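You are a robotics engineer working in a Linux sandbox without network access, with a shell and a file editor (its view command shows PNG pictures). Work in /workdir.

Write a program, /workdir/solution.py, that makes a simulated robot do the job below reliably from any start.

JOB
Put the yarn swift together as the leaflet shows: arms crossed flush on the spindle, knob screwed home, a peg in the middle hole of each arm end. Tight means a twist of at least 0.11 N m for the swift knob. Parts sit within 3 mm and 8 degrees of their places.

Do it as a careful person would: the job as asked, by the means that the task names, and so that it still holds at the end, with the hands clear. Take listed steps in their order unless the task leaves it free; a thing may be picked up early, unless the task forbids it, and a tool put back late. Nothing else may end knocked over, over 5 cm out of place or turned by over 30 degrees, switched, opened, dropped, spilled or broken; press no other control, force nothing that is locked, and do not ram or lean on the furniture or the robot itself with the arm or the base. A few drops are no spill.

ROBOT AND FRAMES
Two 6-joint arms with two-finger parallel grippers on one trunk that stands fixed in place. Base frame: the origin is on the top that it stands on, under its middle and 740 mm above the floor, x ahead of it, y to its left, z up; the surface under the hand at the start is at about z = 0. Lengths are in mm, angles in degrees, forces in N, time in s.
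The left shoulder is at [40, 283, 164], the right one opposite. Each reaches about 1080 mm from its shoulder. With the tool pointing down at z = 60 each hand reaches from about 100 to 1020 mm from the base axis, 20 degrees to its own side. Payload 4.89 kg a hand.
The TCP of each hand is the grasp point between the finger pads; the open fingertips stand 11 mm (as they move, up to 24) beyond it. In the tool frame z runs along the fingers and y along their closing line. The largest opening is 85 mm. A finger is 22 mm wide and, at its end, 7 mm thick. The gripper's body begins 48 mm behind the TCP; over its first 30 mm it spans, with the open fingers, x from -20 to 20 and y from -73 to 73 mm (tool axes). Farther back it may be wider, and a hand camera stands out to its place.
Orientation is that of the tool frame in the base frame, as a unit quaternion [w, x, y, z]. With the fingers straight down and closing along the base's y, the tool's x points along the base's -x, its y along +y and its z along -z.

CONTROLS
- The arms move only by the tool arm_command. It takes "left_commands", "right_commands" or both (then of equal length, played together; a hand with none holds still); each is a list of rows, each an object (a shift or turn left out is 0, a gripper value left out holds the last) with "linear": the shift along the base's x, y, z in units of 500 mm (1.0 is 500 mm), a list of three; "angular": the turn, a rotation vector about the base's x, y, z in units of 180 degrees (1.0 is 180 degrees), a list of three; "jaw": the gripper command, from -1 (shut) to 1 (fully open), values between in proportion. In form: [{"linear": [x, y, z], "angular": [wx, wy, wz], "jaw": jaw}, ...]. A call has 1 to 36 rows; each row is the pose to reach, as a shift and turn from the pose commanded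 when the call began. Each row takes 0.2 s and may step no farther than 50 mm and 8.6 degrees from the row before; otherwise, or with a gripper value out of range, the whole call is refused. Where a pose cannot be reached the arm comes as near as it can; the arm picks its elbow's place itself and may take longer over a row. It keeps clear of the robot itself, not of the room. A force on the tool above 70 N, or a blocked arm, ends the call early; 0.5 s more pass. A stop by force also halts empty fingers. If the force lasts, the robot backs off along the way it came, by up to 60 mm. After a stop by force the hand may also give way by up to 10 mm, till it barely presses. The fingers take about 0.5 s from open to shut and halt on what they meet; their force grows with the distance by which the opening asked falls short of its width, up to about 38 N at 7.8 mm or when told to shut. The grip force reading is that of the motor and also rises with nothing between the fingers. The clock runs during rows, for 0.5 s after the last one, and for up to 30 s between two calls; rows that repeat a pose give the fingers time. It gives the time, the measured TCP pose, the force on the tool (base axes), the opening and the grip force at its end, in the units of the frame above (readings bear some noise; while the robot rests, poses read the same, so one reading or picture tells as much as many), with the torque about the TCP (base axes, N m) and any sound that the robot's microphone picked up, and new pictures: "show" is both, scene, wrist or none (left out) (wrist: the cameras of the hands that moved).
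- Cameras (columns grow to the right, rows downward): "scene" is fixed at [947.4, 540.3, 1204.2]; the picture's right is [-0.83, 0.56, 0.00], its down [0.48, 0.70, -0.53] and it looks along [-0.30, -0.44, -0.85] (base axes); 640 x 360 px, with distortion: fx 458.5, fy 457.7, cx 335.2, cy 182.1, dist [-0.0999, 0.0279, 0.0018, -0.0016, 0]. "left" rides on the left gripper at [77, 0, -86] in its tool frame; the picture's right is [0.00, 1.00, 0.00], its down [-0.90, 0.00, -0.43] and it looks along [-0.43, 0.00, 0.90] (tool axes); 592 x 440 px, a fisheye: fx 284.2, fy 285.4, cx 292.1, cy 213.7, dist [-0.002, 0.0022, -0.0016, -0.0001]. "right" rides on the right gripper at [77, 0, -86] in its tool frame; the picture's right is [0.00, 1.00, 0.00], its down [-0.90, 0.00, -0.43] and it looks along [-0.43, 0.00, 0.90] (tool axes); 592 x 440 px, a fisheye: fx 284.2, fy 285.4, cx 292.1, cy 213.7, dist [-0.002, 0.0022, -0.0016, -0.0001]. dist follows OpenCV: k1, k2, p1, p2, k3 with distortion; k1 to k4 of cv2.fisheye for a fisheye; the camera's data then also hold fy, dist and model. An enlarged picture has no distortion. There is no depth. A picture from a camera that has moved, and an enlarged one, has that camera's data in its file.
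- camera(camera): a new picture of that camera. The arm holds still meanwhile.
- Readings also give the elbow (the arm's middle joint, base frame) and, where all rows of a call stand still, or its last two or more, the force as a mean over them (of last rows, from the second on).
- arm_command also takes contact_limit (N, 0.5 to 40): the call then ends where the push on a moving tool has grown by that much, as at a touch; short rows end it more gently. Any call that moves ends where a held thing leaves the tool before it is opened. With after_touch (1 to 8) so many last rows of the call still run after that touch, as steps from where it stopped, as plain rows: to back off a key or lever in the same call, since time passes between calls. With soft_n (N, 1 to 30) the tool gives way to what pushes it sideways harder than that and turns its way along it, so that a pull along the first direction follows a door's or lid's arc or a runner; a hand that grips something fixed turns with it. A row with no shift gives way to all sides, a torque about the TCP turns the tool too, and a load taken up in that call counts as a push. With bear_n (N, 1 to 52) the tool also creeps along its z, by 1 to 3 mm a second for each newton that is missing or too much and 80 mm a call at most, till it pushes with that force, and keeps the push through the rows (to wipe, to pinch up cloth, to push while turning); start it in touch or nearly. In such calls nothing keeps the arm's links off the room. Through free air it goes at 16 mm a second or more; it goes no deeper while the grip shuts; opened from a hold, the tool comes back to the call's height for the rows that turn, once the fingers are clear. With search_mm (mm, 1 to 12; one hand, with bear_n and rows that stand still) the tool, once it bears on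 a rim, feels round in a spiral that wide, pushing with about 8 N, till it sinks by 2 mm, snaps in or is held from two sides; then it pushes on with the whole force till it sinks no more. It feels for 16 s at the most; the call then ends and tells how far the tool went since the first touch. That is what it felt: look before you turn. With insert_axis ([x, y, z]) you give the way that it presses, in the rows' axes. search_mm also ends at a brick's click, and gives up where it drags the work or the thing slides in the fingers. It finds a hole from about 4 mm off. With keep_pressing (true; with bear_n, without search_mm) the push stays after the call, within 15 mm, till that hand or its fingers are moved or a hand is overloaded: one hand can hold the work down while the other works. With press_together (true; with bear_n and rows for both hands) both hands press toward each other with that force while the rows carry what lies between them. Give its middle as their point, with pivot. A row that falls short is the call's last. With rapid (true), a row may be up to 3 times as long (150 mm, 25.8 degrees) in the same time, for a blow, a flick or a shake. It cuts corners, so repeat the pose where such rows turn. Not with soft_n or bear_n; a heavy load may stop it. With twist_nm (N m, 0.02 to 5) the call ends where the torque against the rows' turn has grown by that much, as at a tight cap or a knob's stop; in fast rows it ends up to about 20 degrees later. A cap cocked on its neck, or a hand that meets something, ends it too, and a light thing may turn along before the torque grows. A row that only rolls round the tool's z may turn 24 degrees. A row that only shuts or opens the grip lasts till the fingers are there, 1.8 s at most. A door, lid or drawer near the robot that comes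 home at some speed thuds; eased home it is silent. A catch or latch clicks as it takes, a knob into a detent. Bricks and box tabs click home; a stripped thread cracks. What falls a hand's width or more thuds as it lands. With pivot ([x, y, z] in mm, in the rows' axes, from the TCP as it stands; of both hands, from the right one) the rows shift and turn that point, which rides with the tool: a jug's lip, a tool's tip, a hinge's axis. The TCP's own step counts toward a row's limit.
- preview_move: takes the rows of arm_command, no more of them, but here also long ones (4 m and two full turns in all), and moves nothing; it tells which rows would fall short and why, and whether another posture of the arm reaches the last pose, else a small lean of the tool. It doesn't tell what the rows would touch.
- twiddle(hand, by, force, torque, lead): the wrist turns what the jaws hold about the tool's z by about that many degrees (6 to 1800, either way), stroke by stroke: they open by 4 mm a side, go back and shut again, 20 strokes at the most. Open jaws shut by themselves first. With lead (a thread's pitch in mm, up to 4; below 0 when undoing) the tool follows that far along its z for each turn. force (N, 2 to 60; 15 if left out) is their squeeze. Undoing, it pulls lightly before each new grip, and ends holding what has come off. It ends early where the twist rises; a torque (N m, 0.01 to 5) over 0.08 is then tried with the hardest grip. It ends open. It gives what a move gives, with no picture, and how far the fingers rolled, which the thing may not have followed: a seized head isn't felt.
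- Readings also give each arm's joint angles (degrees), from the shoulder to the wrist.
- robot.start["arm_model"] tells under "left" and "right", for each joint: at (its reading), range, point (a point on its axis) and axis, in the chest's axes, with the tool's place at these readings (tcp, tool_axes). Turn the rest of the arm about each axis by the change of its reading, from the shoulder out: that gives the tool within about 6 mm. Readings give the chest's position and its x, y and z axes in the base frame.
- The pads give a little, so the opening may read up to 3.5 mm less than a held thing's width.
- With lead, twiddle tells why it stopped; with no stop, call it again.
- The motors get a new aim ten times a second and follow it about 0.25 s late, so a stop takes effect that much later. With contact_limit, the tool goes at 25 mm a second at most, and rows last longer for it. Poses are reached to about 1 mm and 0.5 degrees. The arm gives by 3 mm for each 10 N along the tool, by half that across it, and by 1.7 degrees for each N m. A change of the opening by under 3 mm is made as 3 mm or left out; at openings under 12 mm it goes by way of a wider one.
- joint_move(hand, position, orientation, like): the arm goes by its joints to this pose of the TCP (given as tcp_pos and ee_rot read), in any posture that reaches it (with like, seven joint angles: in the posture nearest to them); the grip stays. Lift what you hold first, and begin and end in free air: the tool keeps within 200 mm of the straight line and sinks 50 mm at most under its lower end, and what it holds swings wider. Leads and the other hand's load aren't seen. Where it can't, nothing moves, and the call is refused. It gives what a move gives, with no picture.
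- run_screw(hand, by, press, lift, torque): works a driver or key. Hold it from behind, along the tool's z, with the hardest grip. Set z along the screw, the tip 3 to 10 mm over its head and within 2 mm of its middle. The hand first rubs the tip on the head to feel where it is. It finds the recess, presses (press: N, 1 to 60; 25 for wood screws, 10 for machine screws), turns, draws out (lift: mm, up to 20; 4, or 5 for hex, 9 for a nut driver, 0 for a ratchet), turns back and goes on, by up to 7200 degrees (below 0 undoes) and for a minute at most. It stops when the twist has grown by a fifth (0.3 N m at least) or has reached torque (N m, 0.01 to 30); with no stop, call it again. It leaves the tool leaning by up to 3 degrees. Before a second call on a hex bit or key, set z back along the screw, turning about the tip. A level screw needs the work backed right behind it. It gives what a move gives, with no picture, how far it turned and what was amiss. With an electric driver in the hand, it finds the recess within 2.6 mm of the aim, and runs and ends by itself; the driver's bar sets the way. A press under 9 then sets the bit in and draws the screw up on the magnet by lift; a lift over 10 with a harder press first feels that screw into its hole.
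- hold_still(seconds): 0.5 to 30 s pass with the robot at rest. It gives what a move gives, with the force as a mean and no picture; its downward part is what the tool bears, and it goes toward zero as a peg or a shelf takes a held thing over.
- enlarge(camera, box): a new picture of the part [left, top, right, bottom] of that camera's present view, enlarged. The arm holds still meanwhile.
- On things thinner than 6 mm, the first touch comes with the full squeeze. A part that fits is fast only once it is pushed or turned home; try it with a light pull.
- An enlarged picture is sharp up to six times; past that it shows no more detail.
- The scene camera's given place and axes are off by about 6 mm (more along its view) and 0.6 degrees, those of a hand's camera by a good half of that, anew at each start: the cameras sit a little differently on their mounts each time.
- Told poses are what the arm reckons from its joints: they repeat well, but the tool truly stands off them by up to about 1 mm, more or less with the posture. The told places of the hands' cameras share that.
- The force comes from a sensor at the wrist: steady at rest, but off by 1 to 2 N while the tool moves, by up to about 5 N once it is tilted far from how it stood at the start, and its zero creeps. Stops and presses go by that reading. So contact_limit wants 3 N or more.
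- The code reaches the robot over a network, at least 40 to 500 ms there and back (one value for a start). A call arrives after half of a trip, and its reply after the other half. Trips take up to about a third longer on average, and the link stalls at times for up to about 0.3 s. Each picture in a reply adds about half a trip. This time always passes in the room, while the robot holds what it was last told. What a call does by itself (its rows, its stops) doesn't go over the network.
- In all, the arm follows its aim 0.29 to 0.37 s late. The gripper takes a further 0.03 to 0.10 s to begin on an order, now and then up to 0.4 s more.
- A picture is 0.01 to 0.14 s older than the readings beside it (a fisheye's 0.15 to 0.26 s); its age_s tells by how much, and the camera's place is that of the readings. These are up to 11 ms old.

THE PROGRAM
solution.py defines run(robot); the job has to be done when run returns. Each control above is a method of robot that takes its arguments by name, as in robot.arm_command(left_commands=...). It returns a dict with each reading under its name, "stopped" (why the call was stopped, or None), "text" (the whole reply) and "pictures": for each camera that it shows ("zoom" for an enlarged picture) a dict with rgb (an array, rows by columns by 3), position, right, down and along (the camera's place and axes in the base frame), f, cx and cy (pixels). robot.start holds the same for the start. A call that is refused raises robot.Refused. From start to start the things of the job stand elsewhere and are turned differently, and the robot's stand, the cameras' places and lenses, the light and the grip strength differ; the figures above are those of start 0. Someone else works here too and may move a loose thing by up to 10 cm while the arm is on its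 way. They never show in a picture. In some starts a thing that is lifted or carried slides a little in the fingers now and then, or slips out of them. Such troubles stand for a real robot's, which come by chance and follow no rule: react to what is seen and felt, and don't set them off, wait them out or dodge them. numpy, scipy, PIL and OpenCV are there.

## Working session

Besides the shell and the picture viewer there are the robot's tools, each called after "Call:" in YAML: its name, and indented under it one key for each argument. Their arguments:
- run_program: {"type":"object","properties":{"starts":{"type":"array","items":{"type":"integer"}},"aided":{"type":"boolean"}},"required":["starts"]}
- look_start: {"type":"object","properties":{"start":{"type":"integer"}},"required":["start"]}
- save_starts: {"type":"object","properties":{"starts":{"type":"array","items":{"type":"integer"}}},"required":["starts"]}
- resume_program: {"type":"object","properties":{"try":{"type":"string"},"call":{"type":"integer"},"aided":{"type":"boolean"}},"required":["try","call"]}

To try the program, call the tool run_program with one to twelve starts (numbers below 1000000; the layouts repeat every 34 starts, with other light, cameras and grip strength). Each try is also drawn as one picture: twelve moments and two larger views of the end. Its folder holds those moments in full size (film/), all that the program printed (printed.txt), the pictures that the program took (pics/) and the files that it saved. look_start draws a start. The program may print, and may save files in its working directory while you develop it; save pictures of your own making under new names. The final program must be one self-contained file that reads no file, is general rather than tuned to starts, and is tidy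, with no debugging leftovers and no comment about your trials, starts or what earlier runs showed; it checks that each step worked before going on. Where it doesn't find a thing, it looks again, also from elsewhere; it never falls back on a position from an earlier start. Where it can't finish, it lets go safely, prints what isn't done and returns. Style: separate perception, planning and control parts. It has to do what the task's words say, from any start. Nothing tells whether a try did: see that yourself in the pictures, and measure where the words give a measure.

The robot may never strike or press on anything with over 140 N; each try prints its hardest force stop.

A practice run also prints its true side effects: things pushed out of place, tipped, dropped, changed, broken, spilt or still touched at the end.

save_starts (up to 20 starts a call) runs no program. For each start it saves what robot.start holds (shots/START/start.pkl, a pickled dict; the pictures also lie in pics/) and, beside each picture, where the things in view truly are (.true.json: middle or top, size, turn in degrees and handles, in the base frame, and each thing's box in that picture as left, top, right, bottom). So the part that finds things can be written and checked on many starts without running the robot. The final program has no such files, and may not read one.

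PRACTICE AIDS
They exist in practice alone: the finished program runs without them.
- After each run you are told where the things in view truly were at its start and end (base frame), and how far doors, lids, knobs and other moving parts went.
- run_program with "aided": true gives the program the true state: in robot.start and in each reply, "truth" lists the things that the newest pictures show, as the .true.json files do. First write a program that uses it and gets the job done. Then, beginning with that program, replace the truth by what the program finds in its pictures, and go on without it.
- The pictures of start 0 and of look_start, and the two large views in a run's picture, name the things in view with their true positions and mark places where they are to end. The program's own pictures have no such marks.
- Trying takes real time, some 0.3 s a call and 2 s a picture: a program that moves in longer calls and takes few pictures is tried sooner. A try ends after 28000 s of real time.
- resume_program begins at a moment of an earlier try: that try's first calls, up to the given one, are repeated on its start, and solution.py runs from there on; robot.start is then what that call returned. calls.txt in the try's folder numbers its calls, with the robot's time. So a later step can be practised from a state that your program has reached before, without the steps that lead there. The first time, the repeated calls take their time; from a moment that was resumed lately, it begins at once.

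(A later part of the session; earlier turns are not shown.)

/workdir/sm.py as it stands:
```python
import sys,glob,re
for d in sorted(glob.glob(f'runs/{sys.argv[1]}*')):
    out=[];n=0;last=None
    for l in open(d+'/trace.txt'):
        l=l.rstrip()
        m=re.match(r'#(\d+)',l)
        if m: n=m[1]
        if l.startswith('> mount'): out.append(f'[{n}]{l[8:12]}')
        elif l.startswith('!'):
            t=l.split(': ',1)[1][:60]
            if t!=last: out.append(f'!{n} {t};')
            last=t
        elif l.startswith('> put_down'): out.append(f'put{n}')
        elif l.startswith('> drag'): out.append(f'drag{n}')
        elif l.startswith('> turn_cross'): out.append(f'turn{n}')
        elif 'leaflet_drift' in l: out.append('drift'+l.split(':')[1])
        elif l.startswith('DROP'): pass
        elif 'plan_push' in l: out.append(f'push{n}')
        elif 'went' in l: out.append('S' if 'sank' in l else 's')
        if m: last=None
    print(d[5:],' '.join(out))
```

```bash
cd /workdir && wc -l src/*.py && python3 sm.py 022 2>&1 | tail -80
```

```text
   386 src/a_model.py
   498 src/b_see.py
   510 src/c_plan.py
   642 src/d_ctl.py
    27 src/drop.py
    15 src/force.py
    73 src/hook.py
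    20 src/probe.py
  2171 total
022_start1 [28]pale !48 dropped; [49]pale put67 [76]pale put94 [102]pale S [139]dark !159 dropped; [160]dark drag168 [191]dark [223]knob !244 dropped; [245]knob drift [-4.  0.] [362]peg !382 dropped; [382]peg [411]peg !430 dropped; [431]peg [466]peg !488 dropped; [489]peg !529 the peg does not sit home; [529]peg turn556 !558 the dark arm is no longer where it was; !559 the dark arm is no longer where it was; [560]peg !580 dropped; [581]peg drift [-4.  0.]
022_start13 [28]pale !48 dropped; [49]pale [81]dark !102 dropped; [103]dark drag111 [134]dark S [165]knob !185 dropped; [186]knob drag194 [217]knob put234 [242]knob put259 [266]knob drift [18.5 -4. ] [394]peg !413 dropped; [414]peg drag422 [445]peg [474]peg !493 dropped; [494]peg !535 the peg does not sit home; [535]peg [564]peg !583 dropped; [584]peg drag592 [615]peg turn652 [666]peg turn684 [698]peg put716 [723]peg !743 dropped; [744]peg drift [16.1 -4. ] turn777
022_start15 [28]pale !48 dropped; [49]pale put67 [76]pale put95 [103]pale put122 [131]pale put150 [159]pale put178 [185]pale put203 [212]pale put230 [237]pale put255 [264]pale put283 [290]pale put308 [316]pale put334 [343]pale put361 [369]pale put388 [395]pale put413 [421]pale put439
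022_start22 [28]pale !49 dropped; [50]pale [84]dark !106 dropped; [107]dark drag115 [138]dark !154 the dark arm slipped out of the fingers; [156]dark S [193]knob !205 the knob is no longer where it was; [206]knob !229 dropped; [230]knob drag238 [262]knob drift [20. -2.] [383]peg !403 dropped; [404]peg [433]peg !452 dropped; [453]peg [482]peg !503 dropped; [504]peg drag513 [536]peg put553 [562]peg turn598 !600 the dark arm is no longer where it was; !601 the dark arm is no longer where it was; [602]peg turn619 !621 the dark arm is no longer where it was; !622 the dark arm is no longer where it was; [623]peg turn641 !643 the dark arm is no longer where it was; !644 the dark arm is no longer where it was; [645]peg turn663 !665 the dark arm is no longer where it was; !666 the dark arm is no longer where it was; [667]peg turn685 !687 the dark arm is no longer where it was; !688 the dark arm is no longer where it was; [689]peg turn707 !709 the dark arm is no longer where it was; !710 the dark arm is no longer where it was; [711]peg turn729 !731 the dark arm is no longer where it was; !732 the dark arm is no longer where it was; [733]peg turn751 !753 the dark arm is no longer where it was; !754 the dark arm is no longer where it was; [755]peg turn773 !775 the dark arm is no longer where it was; !776 the dark arm is no longer where it was; [777]peg turn795 !797 the dark arm is no longer where it was; !798 the dark arm is no longer where it was; [799]peg turn817 !819 the dark arm is no longer where it was; !820 the dark arm is no longer where it was; [821]peg turn839 !841 the dark arm is no longer where it was; !842 the dark arm is no longer where it was; [843]peg turn861 !863 the dark arm is no longer where it was; !864 the dark arm is no longer where it was; [865]peg turn883 !885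 the dark arm is no longer where it was; !886 the dark arm is no longer where it was; [887]peg turn905 !907 the dark arm is no longer where it was; !908 the dark arm is no longer where it was; [909]peg turn927 !929 the dark arm is no longer where it was; !930 the dark arm is no longer where it was;
022_start24 [28]pale !48 dropped; [49]pale [80]dark !100 dropped; [101]dark drag109 [132]dark S [163]knob !184 dropped; [185]knob drag193 [216]knob drift [ 56.6 -12. ] drift [ 56.6 -12. ] push338 drift [-3.9 -2. ] [348]peg !369 dropped; [370]peg [401]peg put419 [426]peg !446 dropped; [447]peg [477]peg !497 dropped; [498]peg drag506 [530]peg turn566 !568 the dark arm is no longer where it was; !569 the dark arm is no longer where it was; [570]peg !590 dropped; [591]peg put609 [617]peg drift [ 4.2 -4. ]
022_start25 [28]pale !48 dropped; [49]pale S [80]dark !100 dropped; [101]dark drag109 [132]dark !151 the dark arm slipped out of the fingers; [153]dark S [184]knob !204 dropped; [205]knob drag213 [237]knob put255 [262]knob put284 [293]knob drift [8.6 0. ] [412]peg !432 dropped; [432]peg [461]peg put478 !479 the peg slipped out of the fingers; [481]peg !500 dropped; [501]peg put518 [526]peg [562]peg put579 [586]peg !606 dropped; [607]peg drag615 [639]peg s !684 the peg does not sit home; [684]peg s !724 the peg does not sit home; [724]peg put742 !743 the peg slipped out of the fingers; [745]peg !763 the peg slipped out of the fingers; [765]peg put782 [790]peg !808 the peg slipped out of the fingers; [810]peg !828 the peg slipped out of the fingers; [830]peg turn865 !867 the dark arm is no longer where it was; !868 the dark arm is no longer where it was; [869]peg !888 dropped; [889]peg drag897 [920]peg drift [13.2 -8. ]
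022_start27 [28]pale !49 dropped; [50]pale S [83]dark !105 dropped; [105]dark put125 [135]dark put155 [164]dark turn172 !174 the pale arm is no longer where it was; !175 the pale arm is no longer where it was; [176]dark [207]knob !226 dropped; [227]knob drag235 [258]knob drift [24.2  6. ] [385]peg !405 dropped; [406]peg [435]peg !456 dropped; [457]peg [493]peg !512 dropped; [513]peg drag521 [544]peg turn578 !580 the dark arm is no longer where it was; !581 the dark arm is no longer where it was; [582]peg !601 dropped; [602]peg put619 [627]peg drift [24.4  6. ]
022_start3 [28]pale !48 dropped; [49]pale put67 [77]pale put96 [106]pale S [141]dark !161 dropped; [162]dark drag170 [193]dark S [224]knob !244 dropped; [245]knob drag253 [276]knob drift [28.5  8. ] drift [28.5  8. ] push403 drift [0.1 2. ] [413]peg !432 dropped; [433]peg drag441 [464]peg put481 [490]peg [519]peg !538 dropped; [539]peg put556 [564]peg [595]peg !615 dropped; [616]peg drag624 [647]peg put664 [671]peg turn706 !709 the dark arm is no longer where it was; !710 the dark arm is no longer where it was; [711]peg !736 dropped; [737]peg turn754 !756 the dark arm is no longer where it was; !757 the dark arm is no longer where it was; [758]peg turn775 !778 the dark arm is no longer where it was; !779 the dark arm is no longer where it was; [780]peg turn797 !800 the dark arm is no longer where it was; !801 the dark arm is no longer where it was; [802]peg turn819 !822 the dark arm is no longer where it was; !823 the dark arm is no longer where it was; [824]peg turn841 [857]peg turn874 [890]peg turn907 [923]peg turn940 [954]peg turn971 [985]peg turn1002 [1017]peg turn1034 [1050]peg turn1067 [1083]peg turn1100
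```

```bash
cd /workdir && cat src/d_ctl.py
```

```text
# ======================================================================================
# Control: the hands, the skills and the job
# ======================================================================================

GIVE = 0.3               # mm that the arm yields for each N
PARK = (330, 245, 650)   # places of the left hand; those of the right hand mirror them
LOOKOUTS = [[(465, 235, 400), (465, 50, 400)], [(580, 260, 370), (510, 60, 370)]]
RUN_DOWN_TORQUE = 0.07   # N m at which the knob counts as run down
TIGHT_TORQUE = 0.175     # steady twist that is aimed at
LEAST_TORQUE = 0.135     # steady twist that will do where the fingers slip first
STOP_TORQUE = 0.24       # a single reading this high means that the knob has met its stop
LEAFLET_PLAY = 28.0      # a leaflet that the arms have nudged farther than this is pushed back
ORDER = [PALE_ARM, DARK_ARM, KNOB, PEG, PEG, PEG, PEG]
CROSS_PLAY = 6.0         # arms that stand farther than this from over the feet are turned back
TRIES = 16


class Hand:
    """One arm with its gripper and camera. All moves are reckoned from the pose that it reads."""

    def __init__(self, robot, side, readings):
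        self.robot, self.side, self.readings = robot, side, readings
        chest = pose(readings["chest position"], np.transpose(readings["chest axes"]))
        self.linkage = Linkage(robot.start["arm_model"][side], chest)
        self.lens = robot.start["pictures"][side]
        self.camera_seat = inv(self.pose) @ camera_pose(self.lens)
        self.mount = np.eye(4)
        self.mirror = np.array([1, 1 if side == "left" else -1, 1])
        self.neighbour, self.barred = None, []
        self.load = self.grip = None

    def read(self, name):
        return np.array(self.readings[f"{self.side}_{name}"], float)

    @property
    def pose(self):
        return pose(self.read("tcp_pos"), Rotation.from_quat(np.roll(self.read("ee_rot"), -1)).as_matrix())

    @property
    def joints(self):
        return self.read("joint angles")[self.linkage.used]

    @property
    def opening(self):
        return float(self.read("width"))

    @property
    def force(self):
        return self.read("mean force" if f"{self.side}_mean force" in self.readings else "contact_force")

    @property
    def twist(self):
        return self.read("ft_torque")[2]

    def post(self, place):
        return pose(np.multiply(place, self.mirror), TOOL_DOWN)

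    def send(self, poses, opening=None, **guards):
        """Run one call of poses; true if one of the given guards ended it."""
        steps = [difference(frame, self.pose) for frame in poses]
        rows = [{"linear": list(step[:3] / 500), "angular": list(step[3:] / 180)} for step in steps]
        if opening is not None:
            rows = [dict(row, jaw=float(np.clip(opening / 42.5 - 1, -1, 1))) for row in rows]
        before = self.opening
        reply = self.robot.arm_command(**{f"{self.side}_commands": rows}, **guards)
        self.readings.update(reply)
        if self.load:
            self.load.pose = self.pose @ self.grip
            if self.opening < min(before, self.load.shape.width) - 6 and self.opening < 10:
                name, self.load = self.load.shape.name, None
                raise Setback(f"the {name} slipped out of the fingers")
        if reply["stopped"] and not guards.keys() & {"contact_limit", "twist_nm", "bear_n"}:
            raise Setback(f"the {self.side} arm was stopped: {reply['stopped']}")
        return bool(reply["stopped"])

    def follow(self, poses, opening=None, **guards):
        """Go through the poses and come to rest at the last; true if a guard stopped the hand."""
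        while poses:
            turns = [norm(difference(frame, self.pose)[3:]) for frame in poses[:34]]
            count = next((i for i, angle in enumerate(turns) if angle > 150), len(turns))
            part, poses = poses[:count], poses[count:]
            if self.send(part + part[-1:] * (0 if poses else 2), opening, **guards):
                return True
            gap = difference(part[-1], self.pose)
            if norm(gap[:3]) > 7 or norm(gap[3:]) > 4:
                self.barred.append((part + poses)[-1])
                raise Setback(f"the {self.side} arm fell short of its aim")
            poses = line(self.pose, poses[0], 45, 8.2) + poses[1:] if poses else []
        return False

    def move(self, tool, stride=20.0, **guards):
        return self.follow(line(self.pose, tool, stride), **guards)

    def set_jaws(self, opening):
        self.send([self.pose] * 3, opening)

    def take(self, part, width, opening=0.0):
        """Shut the jaws on a part of this width."""
        self.set_jaws(opening)
        if not width - 4.5 < self.opening < width + 2.5:
            found = self.opening
            self.set_jaws(max(width, found) + 10)
            raise Setback(f"the jaws shut to {found:.0f} mm on the {part.shape.name}")
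        grip = inv(self.pose) @ part.pose
        self.load, self.grip = part, shifted(grip, -LEFT * carry(grip, part.shape.middle)[1] * (part.shape is not PEG))

    def let_go(self):
        self.load = None
        self.set_jaws(self.opening + 11)

    def bear(self, force, travel=0.0, search=None):
        """Creep straight down, about this far, till the hand bears this force; with a search
        width, feel round for a hole as well."""
        options = {"search_mm": search} if search else {}
        self.send([self.pose] * int(np.clip(travel / 3 + 9, 3, 36)), bear_n=force, insert_axis=list(-UP), **options)

    def press(self, travel, force, free):
        """Push straight down in small steps till the hand bears this force more than in free air
        or has gone this far."""
        start = self.pose
        for _ in range(int(travel / 2) + 4):
            missing, left = force - (self.force - free)[2], travel - (start[2, 3] - self.pose[2, 3])
            if missing < 0.6 or left < 0.3:
                break
            self.send([shifted(self.pose, -UP * np.clip(min(missing * GIVE * 1.2, left), 0.5, 3.2))] * 3)

    def ease_off(self, free):
        """Lift the hand till it hardly bears on anything."""
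        for _ in range(3):
            push = self.force[2] - free[2]
            if push > 1.5:
                self.send([shifted(self.pose, UP * min((push - 0.5) * GIVE, 5))] * 3)

    def turn_about(self, pivot, angle, stride, lead=0.0, **guards):
        """Turn about a vertical line, rising by the lead for each turn; true if a guard stopped it."""
        count = int(abs(angle) / stride) + 1
        return self.follow([motion(np.r_[0, 0, lead * part / 360, 0, 0, part], pivot) @ self.pose
                            for part in np.linspace(0, angle, count + 1)[1:]], **guards)

    def look(self, target=None, radius=0.0):
        """A wide view, or an enlarged one of the ball of this radius round the target."""
        if target is None:
            picture = self.robot.camera(camera=self.side)["pictures"][self.side]
        else:
            wide = View(self.lens, self.pose @ self.camera_seat @ self.mount)
            half = int(np.clip(np.arctan(radius / norm(target - wide.eye)) * wide.focal[0], 40, 190))
            column, row = np.clip(wide.project(target), half, wide.size - half).astype(int).tolist()
            box = [column - half, row - half, column + half, row + half]
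            picture = self.robot.enlarge(camera=self.side, box=box)["pictures"]["zoom"]
        riders = [Body(gripper_shape(self.opening), self.pose)] + ([self.load] if self.load else [])
        return View(picture, camera_pose(picture) @ self.mount, riders)


class Job:
    """The assembly: what is known of the table, and the steps that change it."""

    def __init__(self, robot):
        readings = dict(robot.start)
        self.robot = robot
        self.hands = [Hand(robot, side, readings) for side in ("left", "right")]
        for hand, other in zip(self.hands, self.hands[::-1]):
            hand.neighbour = np.vstack(other.linkage.limbs(other.linkage.solve(other.post(PARK))))
        self.hand = self.hands[1]
        self.chart = self.stand = self.leaflet = self.leaflet_home = None
        self.placed, self.loose, self.boards = [], [], []
        self.last_seen = {}

    # ---- what stands on the table --------------------------------------------------

    @property
    def swift(self):
        return [self.stand] + self.placed if self.stand else []

    def things(self, but=None):
        everything = self.swift + self.loose + self.boards + [self.leaflet]
        return [body for body in everything if body not in (None, but, self.hand.load)]

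    def hand_choice(self, shape=None):
        """The cost of working with each hand; with a shape, that of reaching its seat as well."""
        costs = {hand: 0.0 if hand is self.hand else 8.0 for hand in self.hands}
        if shape:
            seats = free_seats(shape, self.stand, self.placed)[:4]
            for hand in self.hands:
                places = [carry(seat.pose, shape.middle + 15 * UP) for _, seat in seats]
                costs[hand] += min([reach_cost(hand, place, self.things()) for place in places] + [OUT_OF_REACH])
        return costs

    def level_swift(self):
        level = pose(self.stand.position * [1, 1, 0]) @ spin(heading(self.stand.pose))
        move_all(self.swift, level @ inv(self.stand.pose))

    def fit_swift(self, bodies, views, window):
        """Fit the swift or a part of it. The arms spin freely, so that their cross may have turned."""
        slack = (12, 12, 0.5, 0.15, 0.15, 5)
        match = fit(bodies, views, self.things(), slack, window)
        if len(bodies) > 1 and match.outline < 0.85:
            for group in (self.placed, [self.stand]):
                fit(group, views, self.things(), (0.01, 0.01, 0.01, 0.01, 0.01, 8), 2 * window)
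            match = fit(bodies, views, self.things(), slack, 3)
        return match

    def refit_swift(self, views, bodies=None, window=6):
        """Fit the swift, or some bodies of it, anew; the rest goes along. True if it is there."""
        self.level_swift()
        bodies = bodies or self.swift
        before = {body: body.pose for body in self.swift}
        there = believable(self.fit_swift(bodies, views, window))
        move_all([body for body in self.swift if body not in bodies], bodies[0].pose @ inv(before[bodies[0]]))
        for body in () if there else self.swift:
            body.pose = before[body]
        return there

    def locate_swift(self):
        frame = self.chart.stand()
        if frame is None:
            raise Setback("the stand is not in sight")
        self.stand = self.stand or Body(STAND, frame)
        frame = frame @ spin(90 * round(wrapped(heading(self.stand.pose) - heading(frame)) / 90))
        move_all(self.swift, frame @ inv(self.stand.pose))
        if self.placed:
            turned = self.chart.cross_heading(self.stand, ARMS[:len(self.placed)]) - heading(self.placed[0].pose)
            move_all(self.placed, frame @ spin(wrapped(turned, 180)) @ inv(frame))
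            fit(self.placed, self.chart.views, [self.stand], (0.01, 0.01, 0.01, 0.01, 0.01, 8), 12)
            fit([self.stand], self.chart.views, self.placed, (0.01, 0.01, 0.01, 0.01, 0.01, 8), 12)
        self.fit_swift(self.swift, self.chart.views, 12)
        self.level_swift()

    def survey(self, hand, lookouts):
        """Look over the table from two places and note where everything is."""
        self.employ(hand)
        views = []
        for tool in sorted(map(hand.post, lookouts), key=lambda tool: norm(tool[:3, 3] - hand.pose[:3, 3])):
            self.travel(tool)
            views.append(hand.look())
        self.chart = Chart(views)
        self.leaflet = self.chart.leaflet() or self.leaflet
        if self.leaflet and self.leaflet_home is None:
            self.leaflet_home = self.leaflet.pose
        self.boards, self.loose = self.chart.boards(), []
        self.locate_swift()
        settled = [body.shape for body in self.placed + [hand.load] if body]
        arms = [arm for arm in (self.chart.arm(shape) for shape in ARMS if shape not in settled) if arm]
        arms = [arm for arm in arms
                if fit([arm], views, self.swift, (15, 15, 12, 0.1, 4, 5), 14, arm.pose[:3, :3]).outline > 0.3]
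        pegs = [Body(PEG, seat.pose) for _, seat in free_seats(PEG, self.stand, self.placed)]
        pegs = [peg for peg in pegs if min(self.chart.head_sightings(peg), default=False)]
        self.loose = arms + pegs + self.chart.red_parts(self.swift + pegs + [self.leaflet] * bool(self.leaflet))
        self.last_seen.update({body.shape: body.position for body in self.loose})

    def calibrate(self, hand):
        """Find how this hand's camera sits, by looking at the stand from several sides."""
        for attempt in range(4):
            hand.mount = np.eye(4)
            try:
                self.survey(hand, LOOKOUTS[attempt % 2])
            except Setback as trouble:
                print(trouble)
                continue
            views = []
            for angle, back, height in ((0, 45, 215), (80, 30, 215), (-80, 30, 215), (0, 0, 125)):
                self.travel(pose(self.stand.position) @ spin(angle) @ pose((back, 0, height), TOOL_DOWN))
                views.append(hand.look(self.stand.position + 22 * UP, 125))
            mount, spread = mount_correction(views, self.stand)
            if spread < 1.5:
                hand.mount = mount
                return True
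        raise Setback(f"the {hand.side} camera could not be set by the stand")

    def inspect(self, part):
        """Look at a part closely from two sides; gives the views if they show how it lies."""
        hand, tools = plan_views(part.middle, self.hand_choice(), self.things())
        self.employ(hand)
        views = []
        for tool in sorted(tools, key=lambda tool: norm(tool[:3, 3] - hand.pose[:3, 3])):
            self.travel(tool)
            views.append(hand.look(part.cloud.mean(axis=0), {KNOB: 36, PEG: 65}.get(part.shape, 135)))
        return views if identify(part, views, self.chart.views, self.things(but=part)) else None

    def find(self, shape, attempt):
        """The next part of this shape and the close views that show how it lies, or None twice."""
        side = self.last_seen.get(shape, 0 * UP)[1]
        hands = sorted(self.hands, key=lambda hand: -hand.mirror[1] * side - 120 * (hand is self.hand))
        for hand, lookouts in product(hands, LOOKOUTS[::-1] if attempt % 2 else LOOKOUTS):
            self.survey(hand, lookouts)
            parts = sorted((body for body in self.loose if body.shape is shape),
                           key=lambda body: norm(body.position - self.stand.position))
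            for part in np.roll(parts, -(attempt // 5)):
                views = self.inspect(part)
                if views:
                    return part, views
        return None, None

    # ---- moving about --------------------------------------------------------------
< truncated lines 296-341 >
...ne(hand.pose, shifted(hand.pose, way * STROKE), 2.0), bear_n=4.0, insert_axis=list(-UP))
            hand.move(shifted(hand.pose, 16 * UP), stride=3)
            part.pose = shifted(part.pose, way * STROKE * 0.75)
        hand.move(backed(hand.pose, HOVER), opening=45)

    def turn_cross(self, angles):
        """Turn the arms on the spindle by the first of these angles that there is room for."""
        arms, around = self.placed[:2], self.loose + [self.leaflet] * bool(self.leaflet)
        angles = [angle for angle in angles if arms and sweeps_clear(self.stand, arms, angle, around)]
        if not angles:
            raise Setback("the arms cannot be turned")
        arm, seated = arms[-1], arms[-1].pose
        grasp = plan_grasp(arm, self.hand_choice(), [], self.things(but=arm))
        if grasp is None:
            raise Setback("there is no room to take hold of the arms")
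        try:
            self.pick(arm, grasp)
            clockwise, anticlockwise = self.hand.linkage.roll_room(self.hand.joints)
            angle = np.clip(angles[0], 7 - clockwise, anticlockwise - 7)
            self.hand.turn_about(self.stand.position, angle, 4.0, contact_limit=8)
        finally:
            arm.pose = seated
            self.hand.let_go()
        self.hand.move(backed(self.hand.pose, HOVER), stride=10)
        self.survey(self.hand, LOOKOUTS[0])

    def make_room(self, part, attempt):
        """Get a hemmed-in or unseen part into the open: draw it out, or turn the arms away from over it."""
        drag = part and plan_drag(part, self.hand_choice(), self.things(but=part))
        if drag and (attempt % 4 < 3 or not self.placed):
            self.drag(part, *drag)
        else:
            self.turn_cross((35, -35, 20, -20))

    def lift(self):
        hand = self.hand
        way = hand.load.axis if hand.load.axis[2] > 0.8 else -hand.pose[:3, 2]
        if hand.move(shifted(hand.pose, 22 * way), stride=5, contact_limit=14):
            raise Setback(f"the {hand.load.shape.name} is caught")

    def watch_load(self, views):
        """Note how the load sits in the fingers now."""
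        hand, part = self.hand, self.hand.load
        axes, around = hand.pose[:3, :3], self.things()
        if not believable_in(views, part, around, (6, 1, 2, 1, 6, 1), 5, axes=axes):
            pads = carry(hand.pose, UP * 12)
            guesses = [motion(np.r_[axes @ (0, 0, slide), axes[:, 1] * pitch], pads) @ part.pose
                       for pitch, slide in product((0, -12, 12, -25, 25), (0, 8))]
            if not best_guess(part, guesses, views, around, (12, 1, 8, 1, 15, 1), 14, axes):
                part.pose = hand.pose @ hand.grip
                raise Setback(f"the {part.shape.name} is not seen in the fingers")
        hand.grip = inv(hand.pose) @ part.pose

    def look_at_load(self):
        """Views of the load and of what lies under it; an arm's slope shows best in a wide one."""
        hand, part = self.hand, self.hand.load
        views = [hand.look(carry(part.pose, UP * 45 * (part.shape is PEG)), {KNOB: 48, PEG: 62}.get(part.shape, 70))]
        if part.shape in ARMS:
            views.append(hand.look())
        self.watch_load(views)
        return views

    def put_down(self):
        """Set the load down on a free patch, turned so that it comes to lie better."""
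        hand = self.hand
        tool = plan_rest(hand, self.hand_choice(hand.load.shape), self.chart, self.things())
        self.travel(shifted(tool, 16 * UP))
        if not hand.move(shifted(tool, 3 * UP), stride=3, contact_limit=6):
            free = hand.force
            hand.press(3.0, 2.5, free)
        hand.let_go()
        hand.move(backed(hand.pose, 45), stride=6)

    def align(self, seat, twist):
        """Bring the load to just above its seat, by views that show both."""
        hand, part = self.hand, self.hand.load
        for allowed in (np.inf, np.inf, 4.0, 3.0, 2.5):
            if not self.refit_swift(self.look_at_load(), [seat.base] if part.shape is PEG else None, 8):
                raise Setback("the swift is no longer where it was")
            aim = shifted(seat.pose @ spin(twist), UP * (seat.entry + 4.5))
            error = difference(aim, part.pose)
            if norm(error[:2]) < 0.7 and abs(error[2]) < 2.5 and norm(error[3:]) < 0.7:
                return
            if norm(error[:2]) > allowed:
                raise Setback(f"the {part.shape.name} does not come to stand over its seat")
            if norm(error[:2]) > 4:
                hand.move(shifted(aim @ inv(hand.grip), UP * max(0, -error[2])))
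            hand.move(aim @ inv(hand.grip), stride=8)

    def drive(self, seat, force):
        """Press the load into its seat, feeling round where it catches; true if it went all the way."""
        hand = self.hand
        for search in (None, 2.0, 3.0):
            hand.bear(force, 0 if search else seat.miss(hand.load)[1] + 6 * (hand.load.shape is PEG), search)
            if seat.miss(hand.load)[1] < 1.6:
                return True
        return False

    def insert(self, force):
        """Carry the load to a free seat and press it in."""
        hand, shape = self.hand, self.hand.load.shape
        for attempt in range(3):
            self.look_at_load()
            seat = plan_mount(hand, free_seats(shape, self.stand, self.placed), self.things())
            self.travel(shifted(seat.pose, UP * (seat.entry + (28 if shape is DARK_ARM else 18))) @ inv(hand.grip))
            if self.refit_swift([hand.look()], window=14):
                break
            self.survey(hand, LOOKOUTS[attempt % 2])
        for twist in (0, 0, 1, -1):
            self.align(seat, twist)
            free = hand.force
            if self.drive(seat, force):
                return seat, free
            if hand.move(shifted(hand.pose, UP * (seat.entry + 5 - seat.miss(hand.load)[1])), stride=4, contact_limit=25):
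                break
        raise Setback(f"the {shape.name} does not go in")

    def regrip_knob(self, knob, angle, opening):
        """Let go of the knob on the spindle, turn the wrist back and take hold again."""
        hand = self.hand
        hand.let_go()
        hand.turn_about(knob.position, angle, 7.5)
        self.track(knob, 4)
        hand.move(tool_at(knob.middle, hand.pose[:3, 1], -UP, 5.5, KNOB.width))
        free = hand.force, hand.twist
        hand.take(knob, KNOB.width, opening)
        return free

    def run_down(self, free):
        """Run the knob down with a light grip, which slips before the thread is harmed. Gives the
        force and the twist that the hand reads when it is free."""
        hand, knob = self.hand, self.hand.load
        light, slack, halts = KNOB.width - 2.5, hand.twist, 0
        hand.set_jaws(light)
        for _ in range(14):
            hand.press(1.5, 2.5, free)
            room = hand.linkage.roll_room(hand.joints)[0] - 7
            halted = hand.turn_about(knob.position, -room, 7.5, THREAD_PITCH, twist_nm=RUN_DOWN_TORQUE)
            halted = halted or hand.twist - slack > RUN_DOWN_TORQUE
            onward, back = hand.linkage.roll_room(hand.joints)
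            free, slack = self.regrip_knob(knob, shortfall(onward, 100) if halted else back - 7, light)
            if halted and knob.position[2] < KNOB_HOME + 1.5:
                return free, slack
            halts = halts + 1 if halted else 0
            if halts == 3:
                hand.set_jaws(0)
                hand.turn_about(knob.position, hand.linkage.roll_room(hand.joints)[1] - 7, 5.0, THREAD_PITCH)
                raise Setback("the knob binds before it is home")
        raise Setback("the knob does not run down the thread")

    def tighten(self, free, slack):
        """Turn the knob on in small steps with the full grip, till the twist is high enough."""
        hand, knob = self.hand, self.hand.load
        hand.set_jaws(0)
        hand.press(3.0, 7.0, free)
        readings, steady = [0.0, 0.0], [0.0]
        while readings[-1] < STOP_TORQUE and steady[-1] < TIGHT_TORQUE and len(steady) < 45:
            hand.turn_about(knob.position, -1.6, 2.0)
            readings.append(hand.twist - slack)
            steady.append(np.median(readings[-3:]))
            if len(steady) > 10 and steady[-10] > LEAST_TORQUE:
                break
        hand.ease_off(free)
        if readings[-1] < STOP_TORQUE and max(steady) < LEAST_TORQUE:
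            raise Setback("the knob is not tight")

    def seat_under(self, part):
        """The seat that a part has already entered, if any."""
        for _, seat in free_seats(part.shape, self.stand, self.placed):
            aside, above, tilt = seat.miss(part)
            if aside < 4.5 and above < max(seat.entry - 2, 1.5) and tilt < 28:
                angle = heading(inv(seat.pose) @ part.pose)
                if part.shape not in ARMS:
                    return seat._replace(offset=seat.offset @ spin(angle))
                if abs(angle) < (8 if part.shape is PALE_ARM else 90):
                    return seat
        return None

    def accept(self, part, seat, views):
        """Check in the views that a part sits home; if so it counts as placed from now on."""
        if not self.refit_swift(views, [seat.base] if part.shape is PEG else None):
            return False
        home = shifted(seat.pose, UP * (KNOB_HOME - KNOB_START) * (part.shape is KNOB))
        seated = believable_in(views, part, self.things(but=part), (0.2, 0.2, 4, 2, 2, 5), 5, prior=home)
        gap = difference(part.pose, home)
        if not seated or norm(gap[:2]) > 1.5 or abs(gap[2]) > 1.4 or angle_between(part.axis, UP) > (4 if part.shape is PEG else 2):
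            return False
        part.pose = motion(gap * [1, 1, 0, 0, 0, 1], home[:3, 3]) @ home
        self.loose = [body for body in self.loose if body is not part]
        self.placed.append(part)
        return True

    def mount(self, shape, attempt):
        """One try at the next part; true if it ends up in its place."""
        if self.hand.load:
            raise Setback("the hand is not free")
        part, views = self.find(shape, attempt)
        if part is None:
            print(f"No {shape.name} is in sight.")
            return self.make_room(None, attempt)
        seat = self.seat_under(part)
        if seat and shape is not KNOB and self.accept(part, seat, views):
            return True
        grasp = plan_grasp(part, self.hand_choice(), free_seats(shape, self.stand, self.placed), self.things(but=part))
        if grasp is None:
            return self.make_room(part, attempt)
        self.pick(part, grasp)
        hand, force = self.hand, {KNOB: 4.0, PEG: min(10.0 + attempt, 15.0)}.get(shape, 7.0)
        if seat:
            free = hand.force
            if shape is not KNOB:
                hand.move(shifted(seat.pose, UP * seat.miss(part)[1]) @ inv(hand.grip), stride=2)
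                self.drive(seat, force)
        else:
            self.lift()
            if not grasp.direct:
                self.look_at_load()
                self.put_down()
                return False
            seat, free = self.insert(force)
        if shape is KNOB:
            self.tighten(*self.run_down(free))
        hand.ease_off(free)
        hand.let_go()
        hand.move(backed(hand.pose, 25 if shape is PEG else 45), stride=10)
        view = hand.look(carry(part.pose, UP * 45 * (shape is PEG)), {KNOB: 50, PEG: 62}.get(shape, 120))
        if not (self.accept(part, seat, [view]) or self.accept(part, seat, self.inspect(part) or [view])):
            raise Setback(f"the {shape.name} does not sit home")
        return True

    def free_hand(self, put_down):
        """Get rid of the load without a fall, in the given way, and draw the hand back."""
        hand = self.hand
        if hand.load and not self.seat_under(hand.load):
            put_down()
        if hand.load or hand.opening < 12:
            hand.let_go()
        if hand.pose[2, 3] < 170:
            hand.move(backed(hand.pose, 45), stride=8)

    def lower_load(self):
        hand = self.hand
        hand.move(shifted(hand.pose, -UP * hand.load.cloud[:, 2].min()), stride=5, contact_limit=5)

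    def straighten_leaflet(self):
        """The shoulders pass close by the leaflet; push it back if they have shifted it much."""
        for _ in range(2):
            if not self.leaflet or leaflet_drift(self.leaflet, self.leaflet_home)[0] < LEAFLET_PLAY:
                return
            hand, first, last = plan_push(self.leaflet, self.leaflet_home, self.hand_choice(), self.things(but=self.leaflet))
            self.employ(hand)
            hand.set_jaws(0)
            self.travel(backed(first, HOVER))
            if not hand.move(first, stride=5, contact_limit=6):
                hand.move(last, stride=4, contact_limit=15)
                hand.move(first, stride=8)
            hand.move(backed(hand.pose, HOVER), opening=45)
            self.survey(hand, LOOKOUTS[0])

    def review(self):
        """Look the table over. A peg that is not seen in its hole has to be seen to again."""
        self.survey(self.hand, LOOKOUTS[0])
        self.placed = [part for part in self.placed if part.shape is not PEG or all(self.chart.head_sightings(part))]
        self.straighten_leaflet()
        askew = wrapped(heading(self.placed[0].pose) - heading(self.stand.pose), 90)
        if len(self.placed) == len(ORDER) and abs(askew) > CROSS_PLAY:
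            self.turn_cross((-askew, 90 * np.sign(askew) - askew))

    # ---- the job -------------------------------------------------------------------

    def attempt(self, step, *arguments):
        """Run a step and give its result; after a setback, get the hand free and give None."""
        remedies = [partial(self.free_hand, way) for way in [self.put_down] * 3 + [self.lower_load]]
        for action in [partial(step, *arguments)] + remedies:
            try:
                return action()
            except (Setback, self.robot.Refused) as trouble:
                print(f"Setback: {trouble}")
        return None

    def assemble(self):
        """Mount the missing parts in their order, till all are in place or one will not go."""
        for _ in range(2 * len(ORDER)):
            if len(self.placed) == len(ORDER):
                return
            shape = ORDER[len(self.placed)]
            if not any(self.attempt(self.mount, shape, attempt) for attempt in range(TRIES)):
                return
            if shape is KNOB or len(self.placed) == len(ORDER):
                self.attempt(self.review)

    def perform(self):
        if all(self.attempt(self.calibrate, hand) for hand in self.hands):
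            self.assemble()
        self.attempt(self.travel, self.hand.post(PARK))


def run(robot):
    job = Job(robot)
    job.perform()
    missing = [shape.name for shape in ORDER[len(job.placed):]]
    print("Not done: " + ", ".join(missing) if missing else "The swift is put together.")
```

```bash
cd /workdir && sed -n 290,345p src/d_ctl.py
```

```text
                views = self.inspect(part)
                if views:
                    return part, views
        return None, None

    # ---- moving about --------------------------------------------------------------

    def travel(self, tool, opening=None):
        hand = self.hand
        hand.follow(route(hand, tool, self.things(), 25.0 if hand.load else 40.0), opening)

    def employ(self, hand):
        """Make this the working hand; the other waits high up at its own side."""
        if hand is not self.hand:
            self.travel(self.hand.post(PARK))
            self.hand = hand

    # ---- skills --------------------------------------------------------------------

    def track(self, part, window):
        """Look at a part that lies before the hand and note where it is now."""
        view = self.hand.look(part.middle - part.axis * 25 * (part.shape is PEG), 32 if part.shape is KNOB else 58)
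        if not believable_in([view], part, self.things(but=part), (10, 10, 0.8, 1.5, 1.5, 4), window):
            raise Setback(f"the {part.shape.name} is no longer where it was")

    def pick(self, part, grasp):
        hold, hand = inv(part.pose) @ grasp.tool, grasp.hand
        self.employ(hand)
        self.travel(backed(grasp.tool, HOVER), grasp.opening)
        self.track(part, 10)
        tool = part.pose @ hold
        hand.move(backed(tool, HOVER - 12))
        if hand.move(backed(tool, 3), stride=5, contact_limit=7):
            raise Setback(f"the fingers met something on their way to the {part.shape.name}")
        self.track(part, 6)
        hand.move(pose(carry(part.pose, hold[:3, 3]), tool[:3, :3]))
        hand.take(part, grasp.width)
        if self.leaflet:
            self.leaflet.pose = nudged(self.leaflet, hand)

    def drag(self, part, hand, tool, way):
        """Draw a part into the open in short strokes, with the shut fingers on top of it."""
        offset = tool[:3, 3] - part.middle
        self.employ(hand)
        hand.set_jaws(0)
        self.travel(backed(tool, HOVER))
        for _ in range(4):
            self.track(part, 10)
            tool = pose(part.middle + offset, tool[:3, :3])
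            hand.move(shifted(tool, 4 * UP), stride=5, contact_limit=5)
            hand.bear(4.0, 4.0)
            hand.send(line(hand.pose, shifted(hand.pose, way * STROKE), 2.0), bear_n=4.0, insert_axis=list(-UP))
            hand.move(shifted(hand.pose, 16 * UP), stride=3)
            part.pose = shifted(part.pose, way * STROKE * 0.75)
        hand.move(backed(hand.pose, HOVER), opening=45)
```

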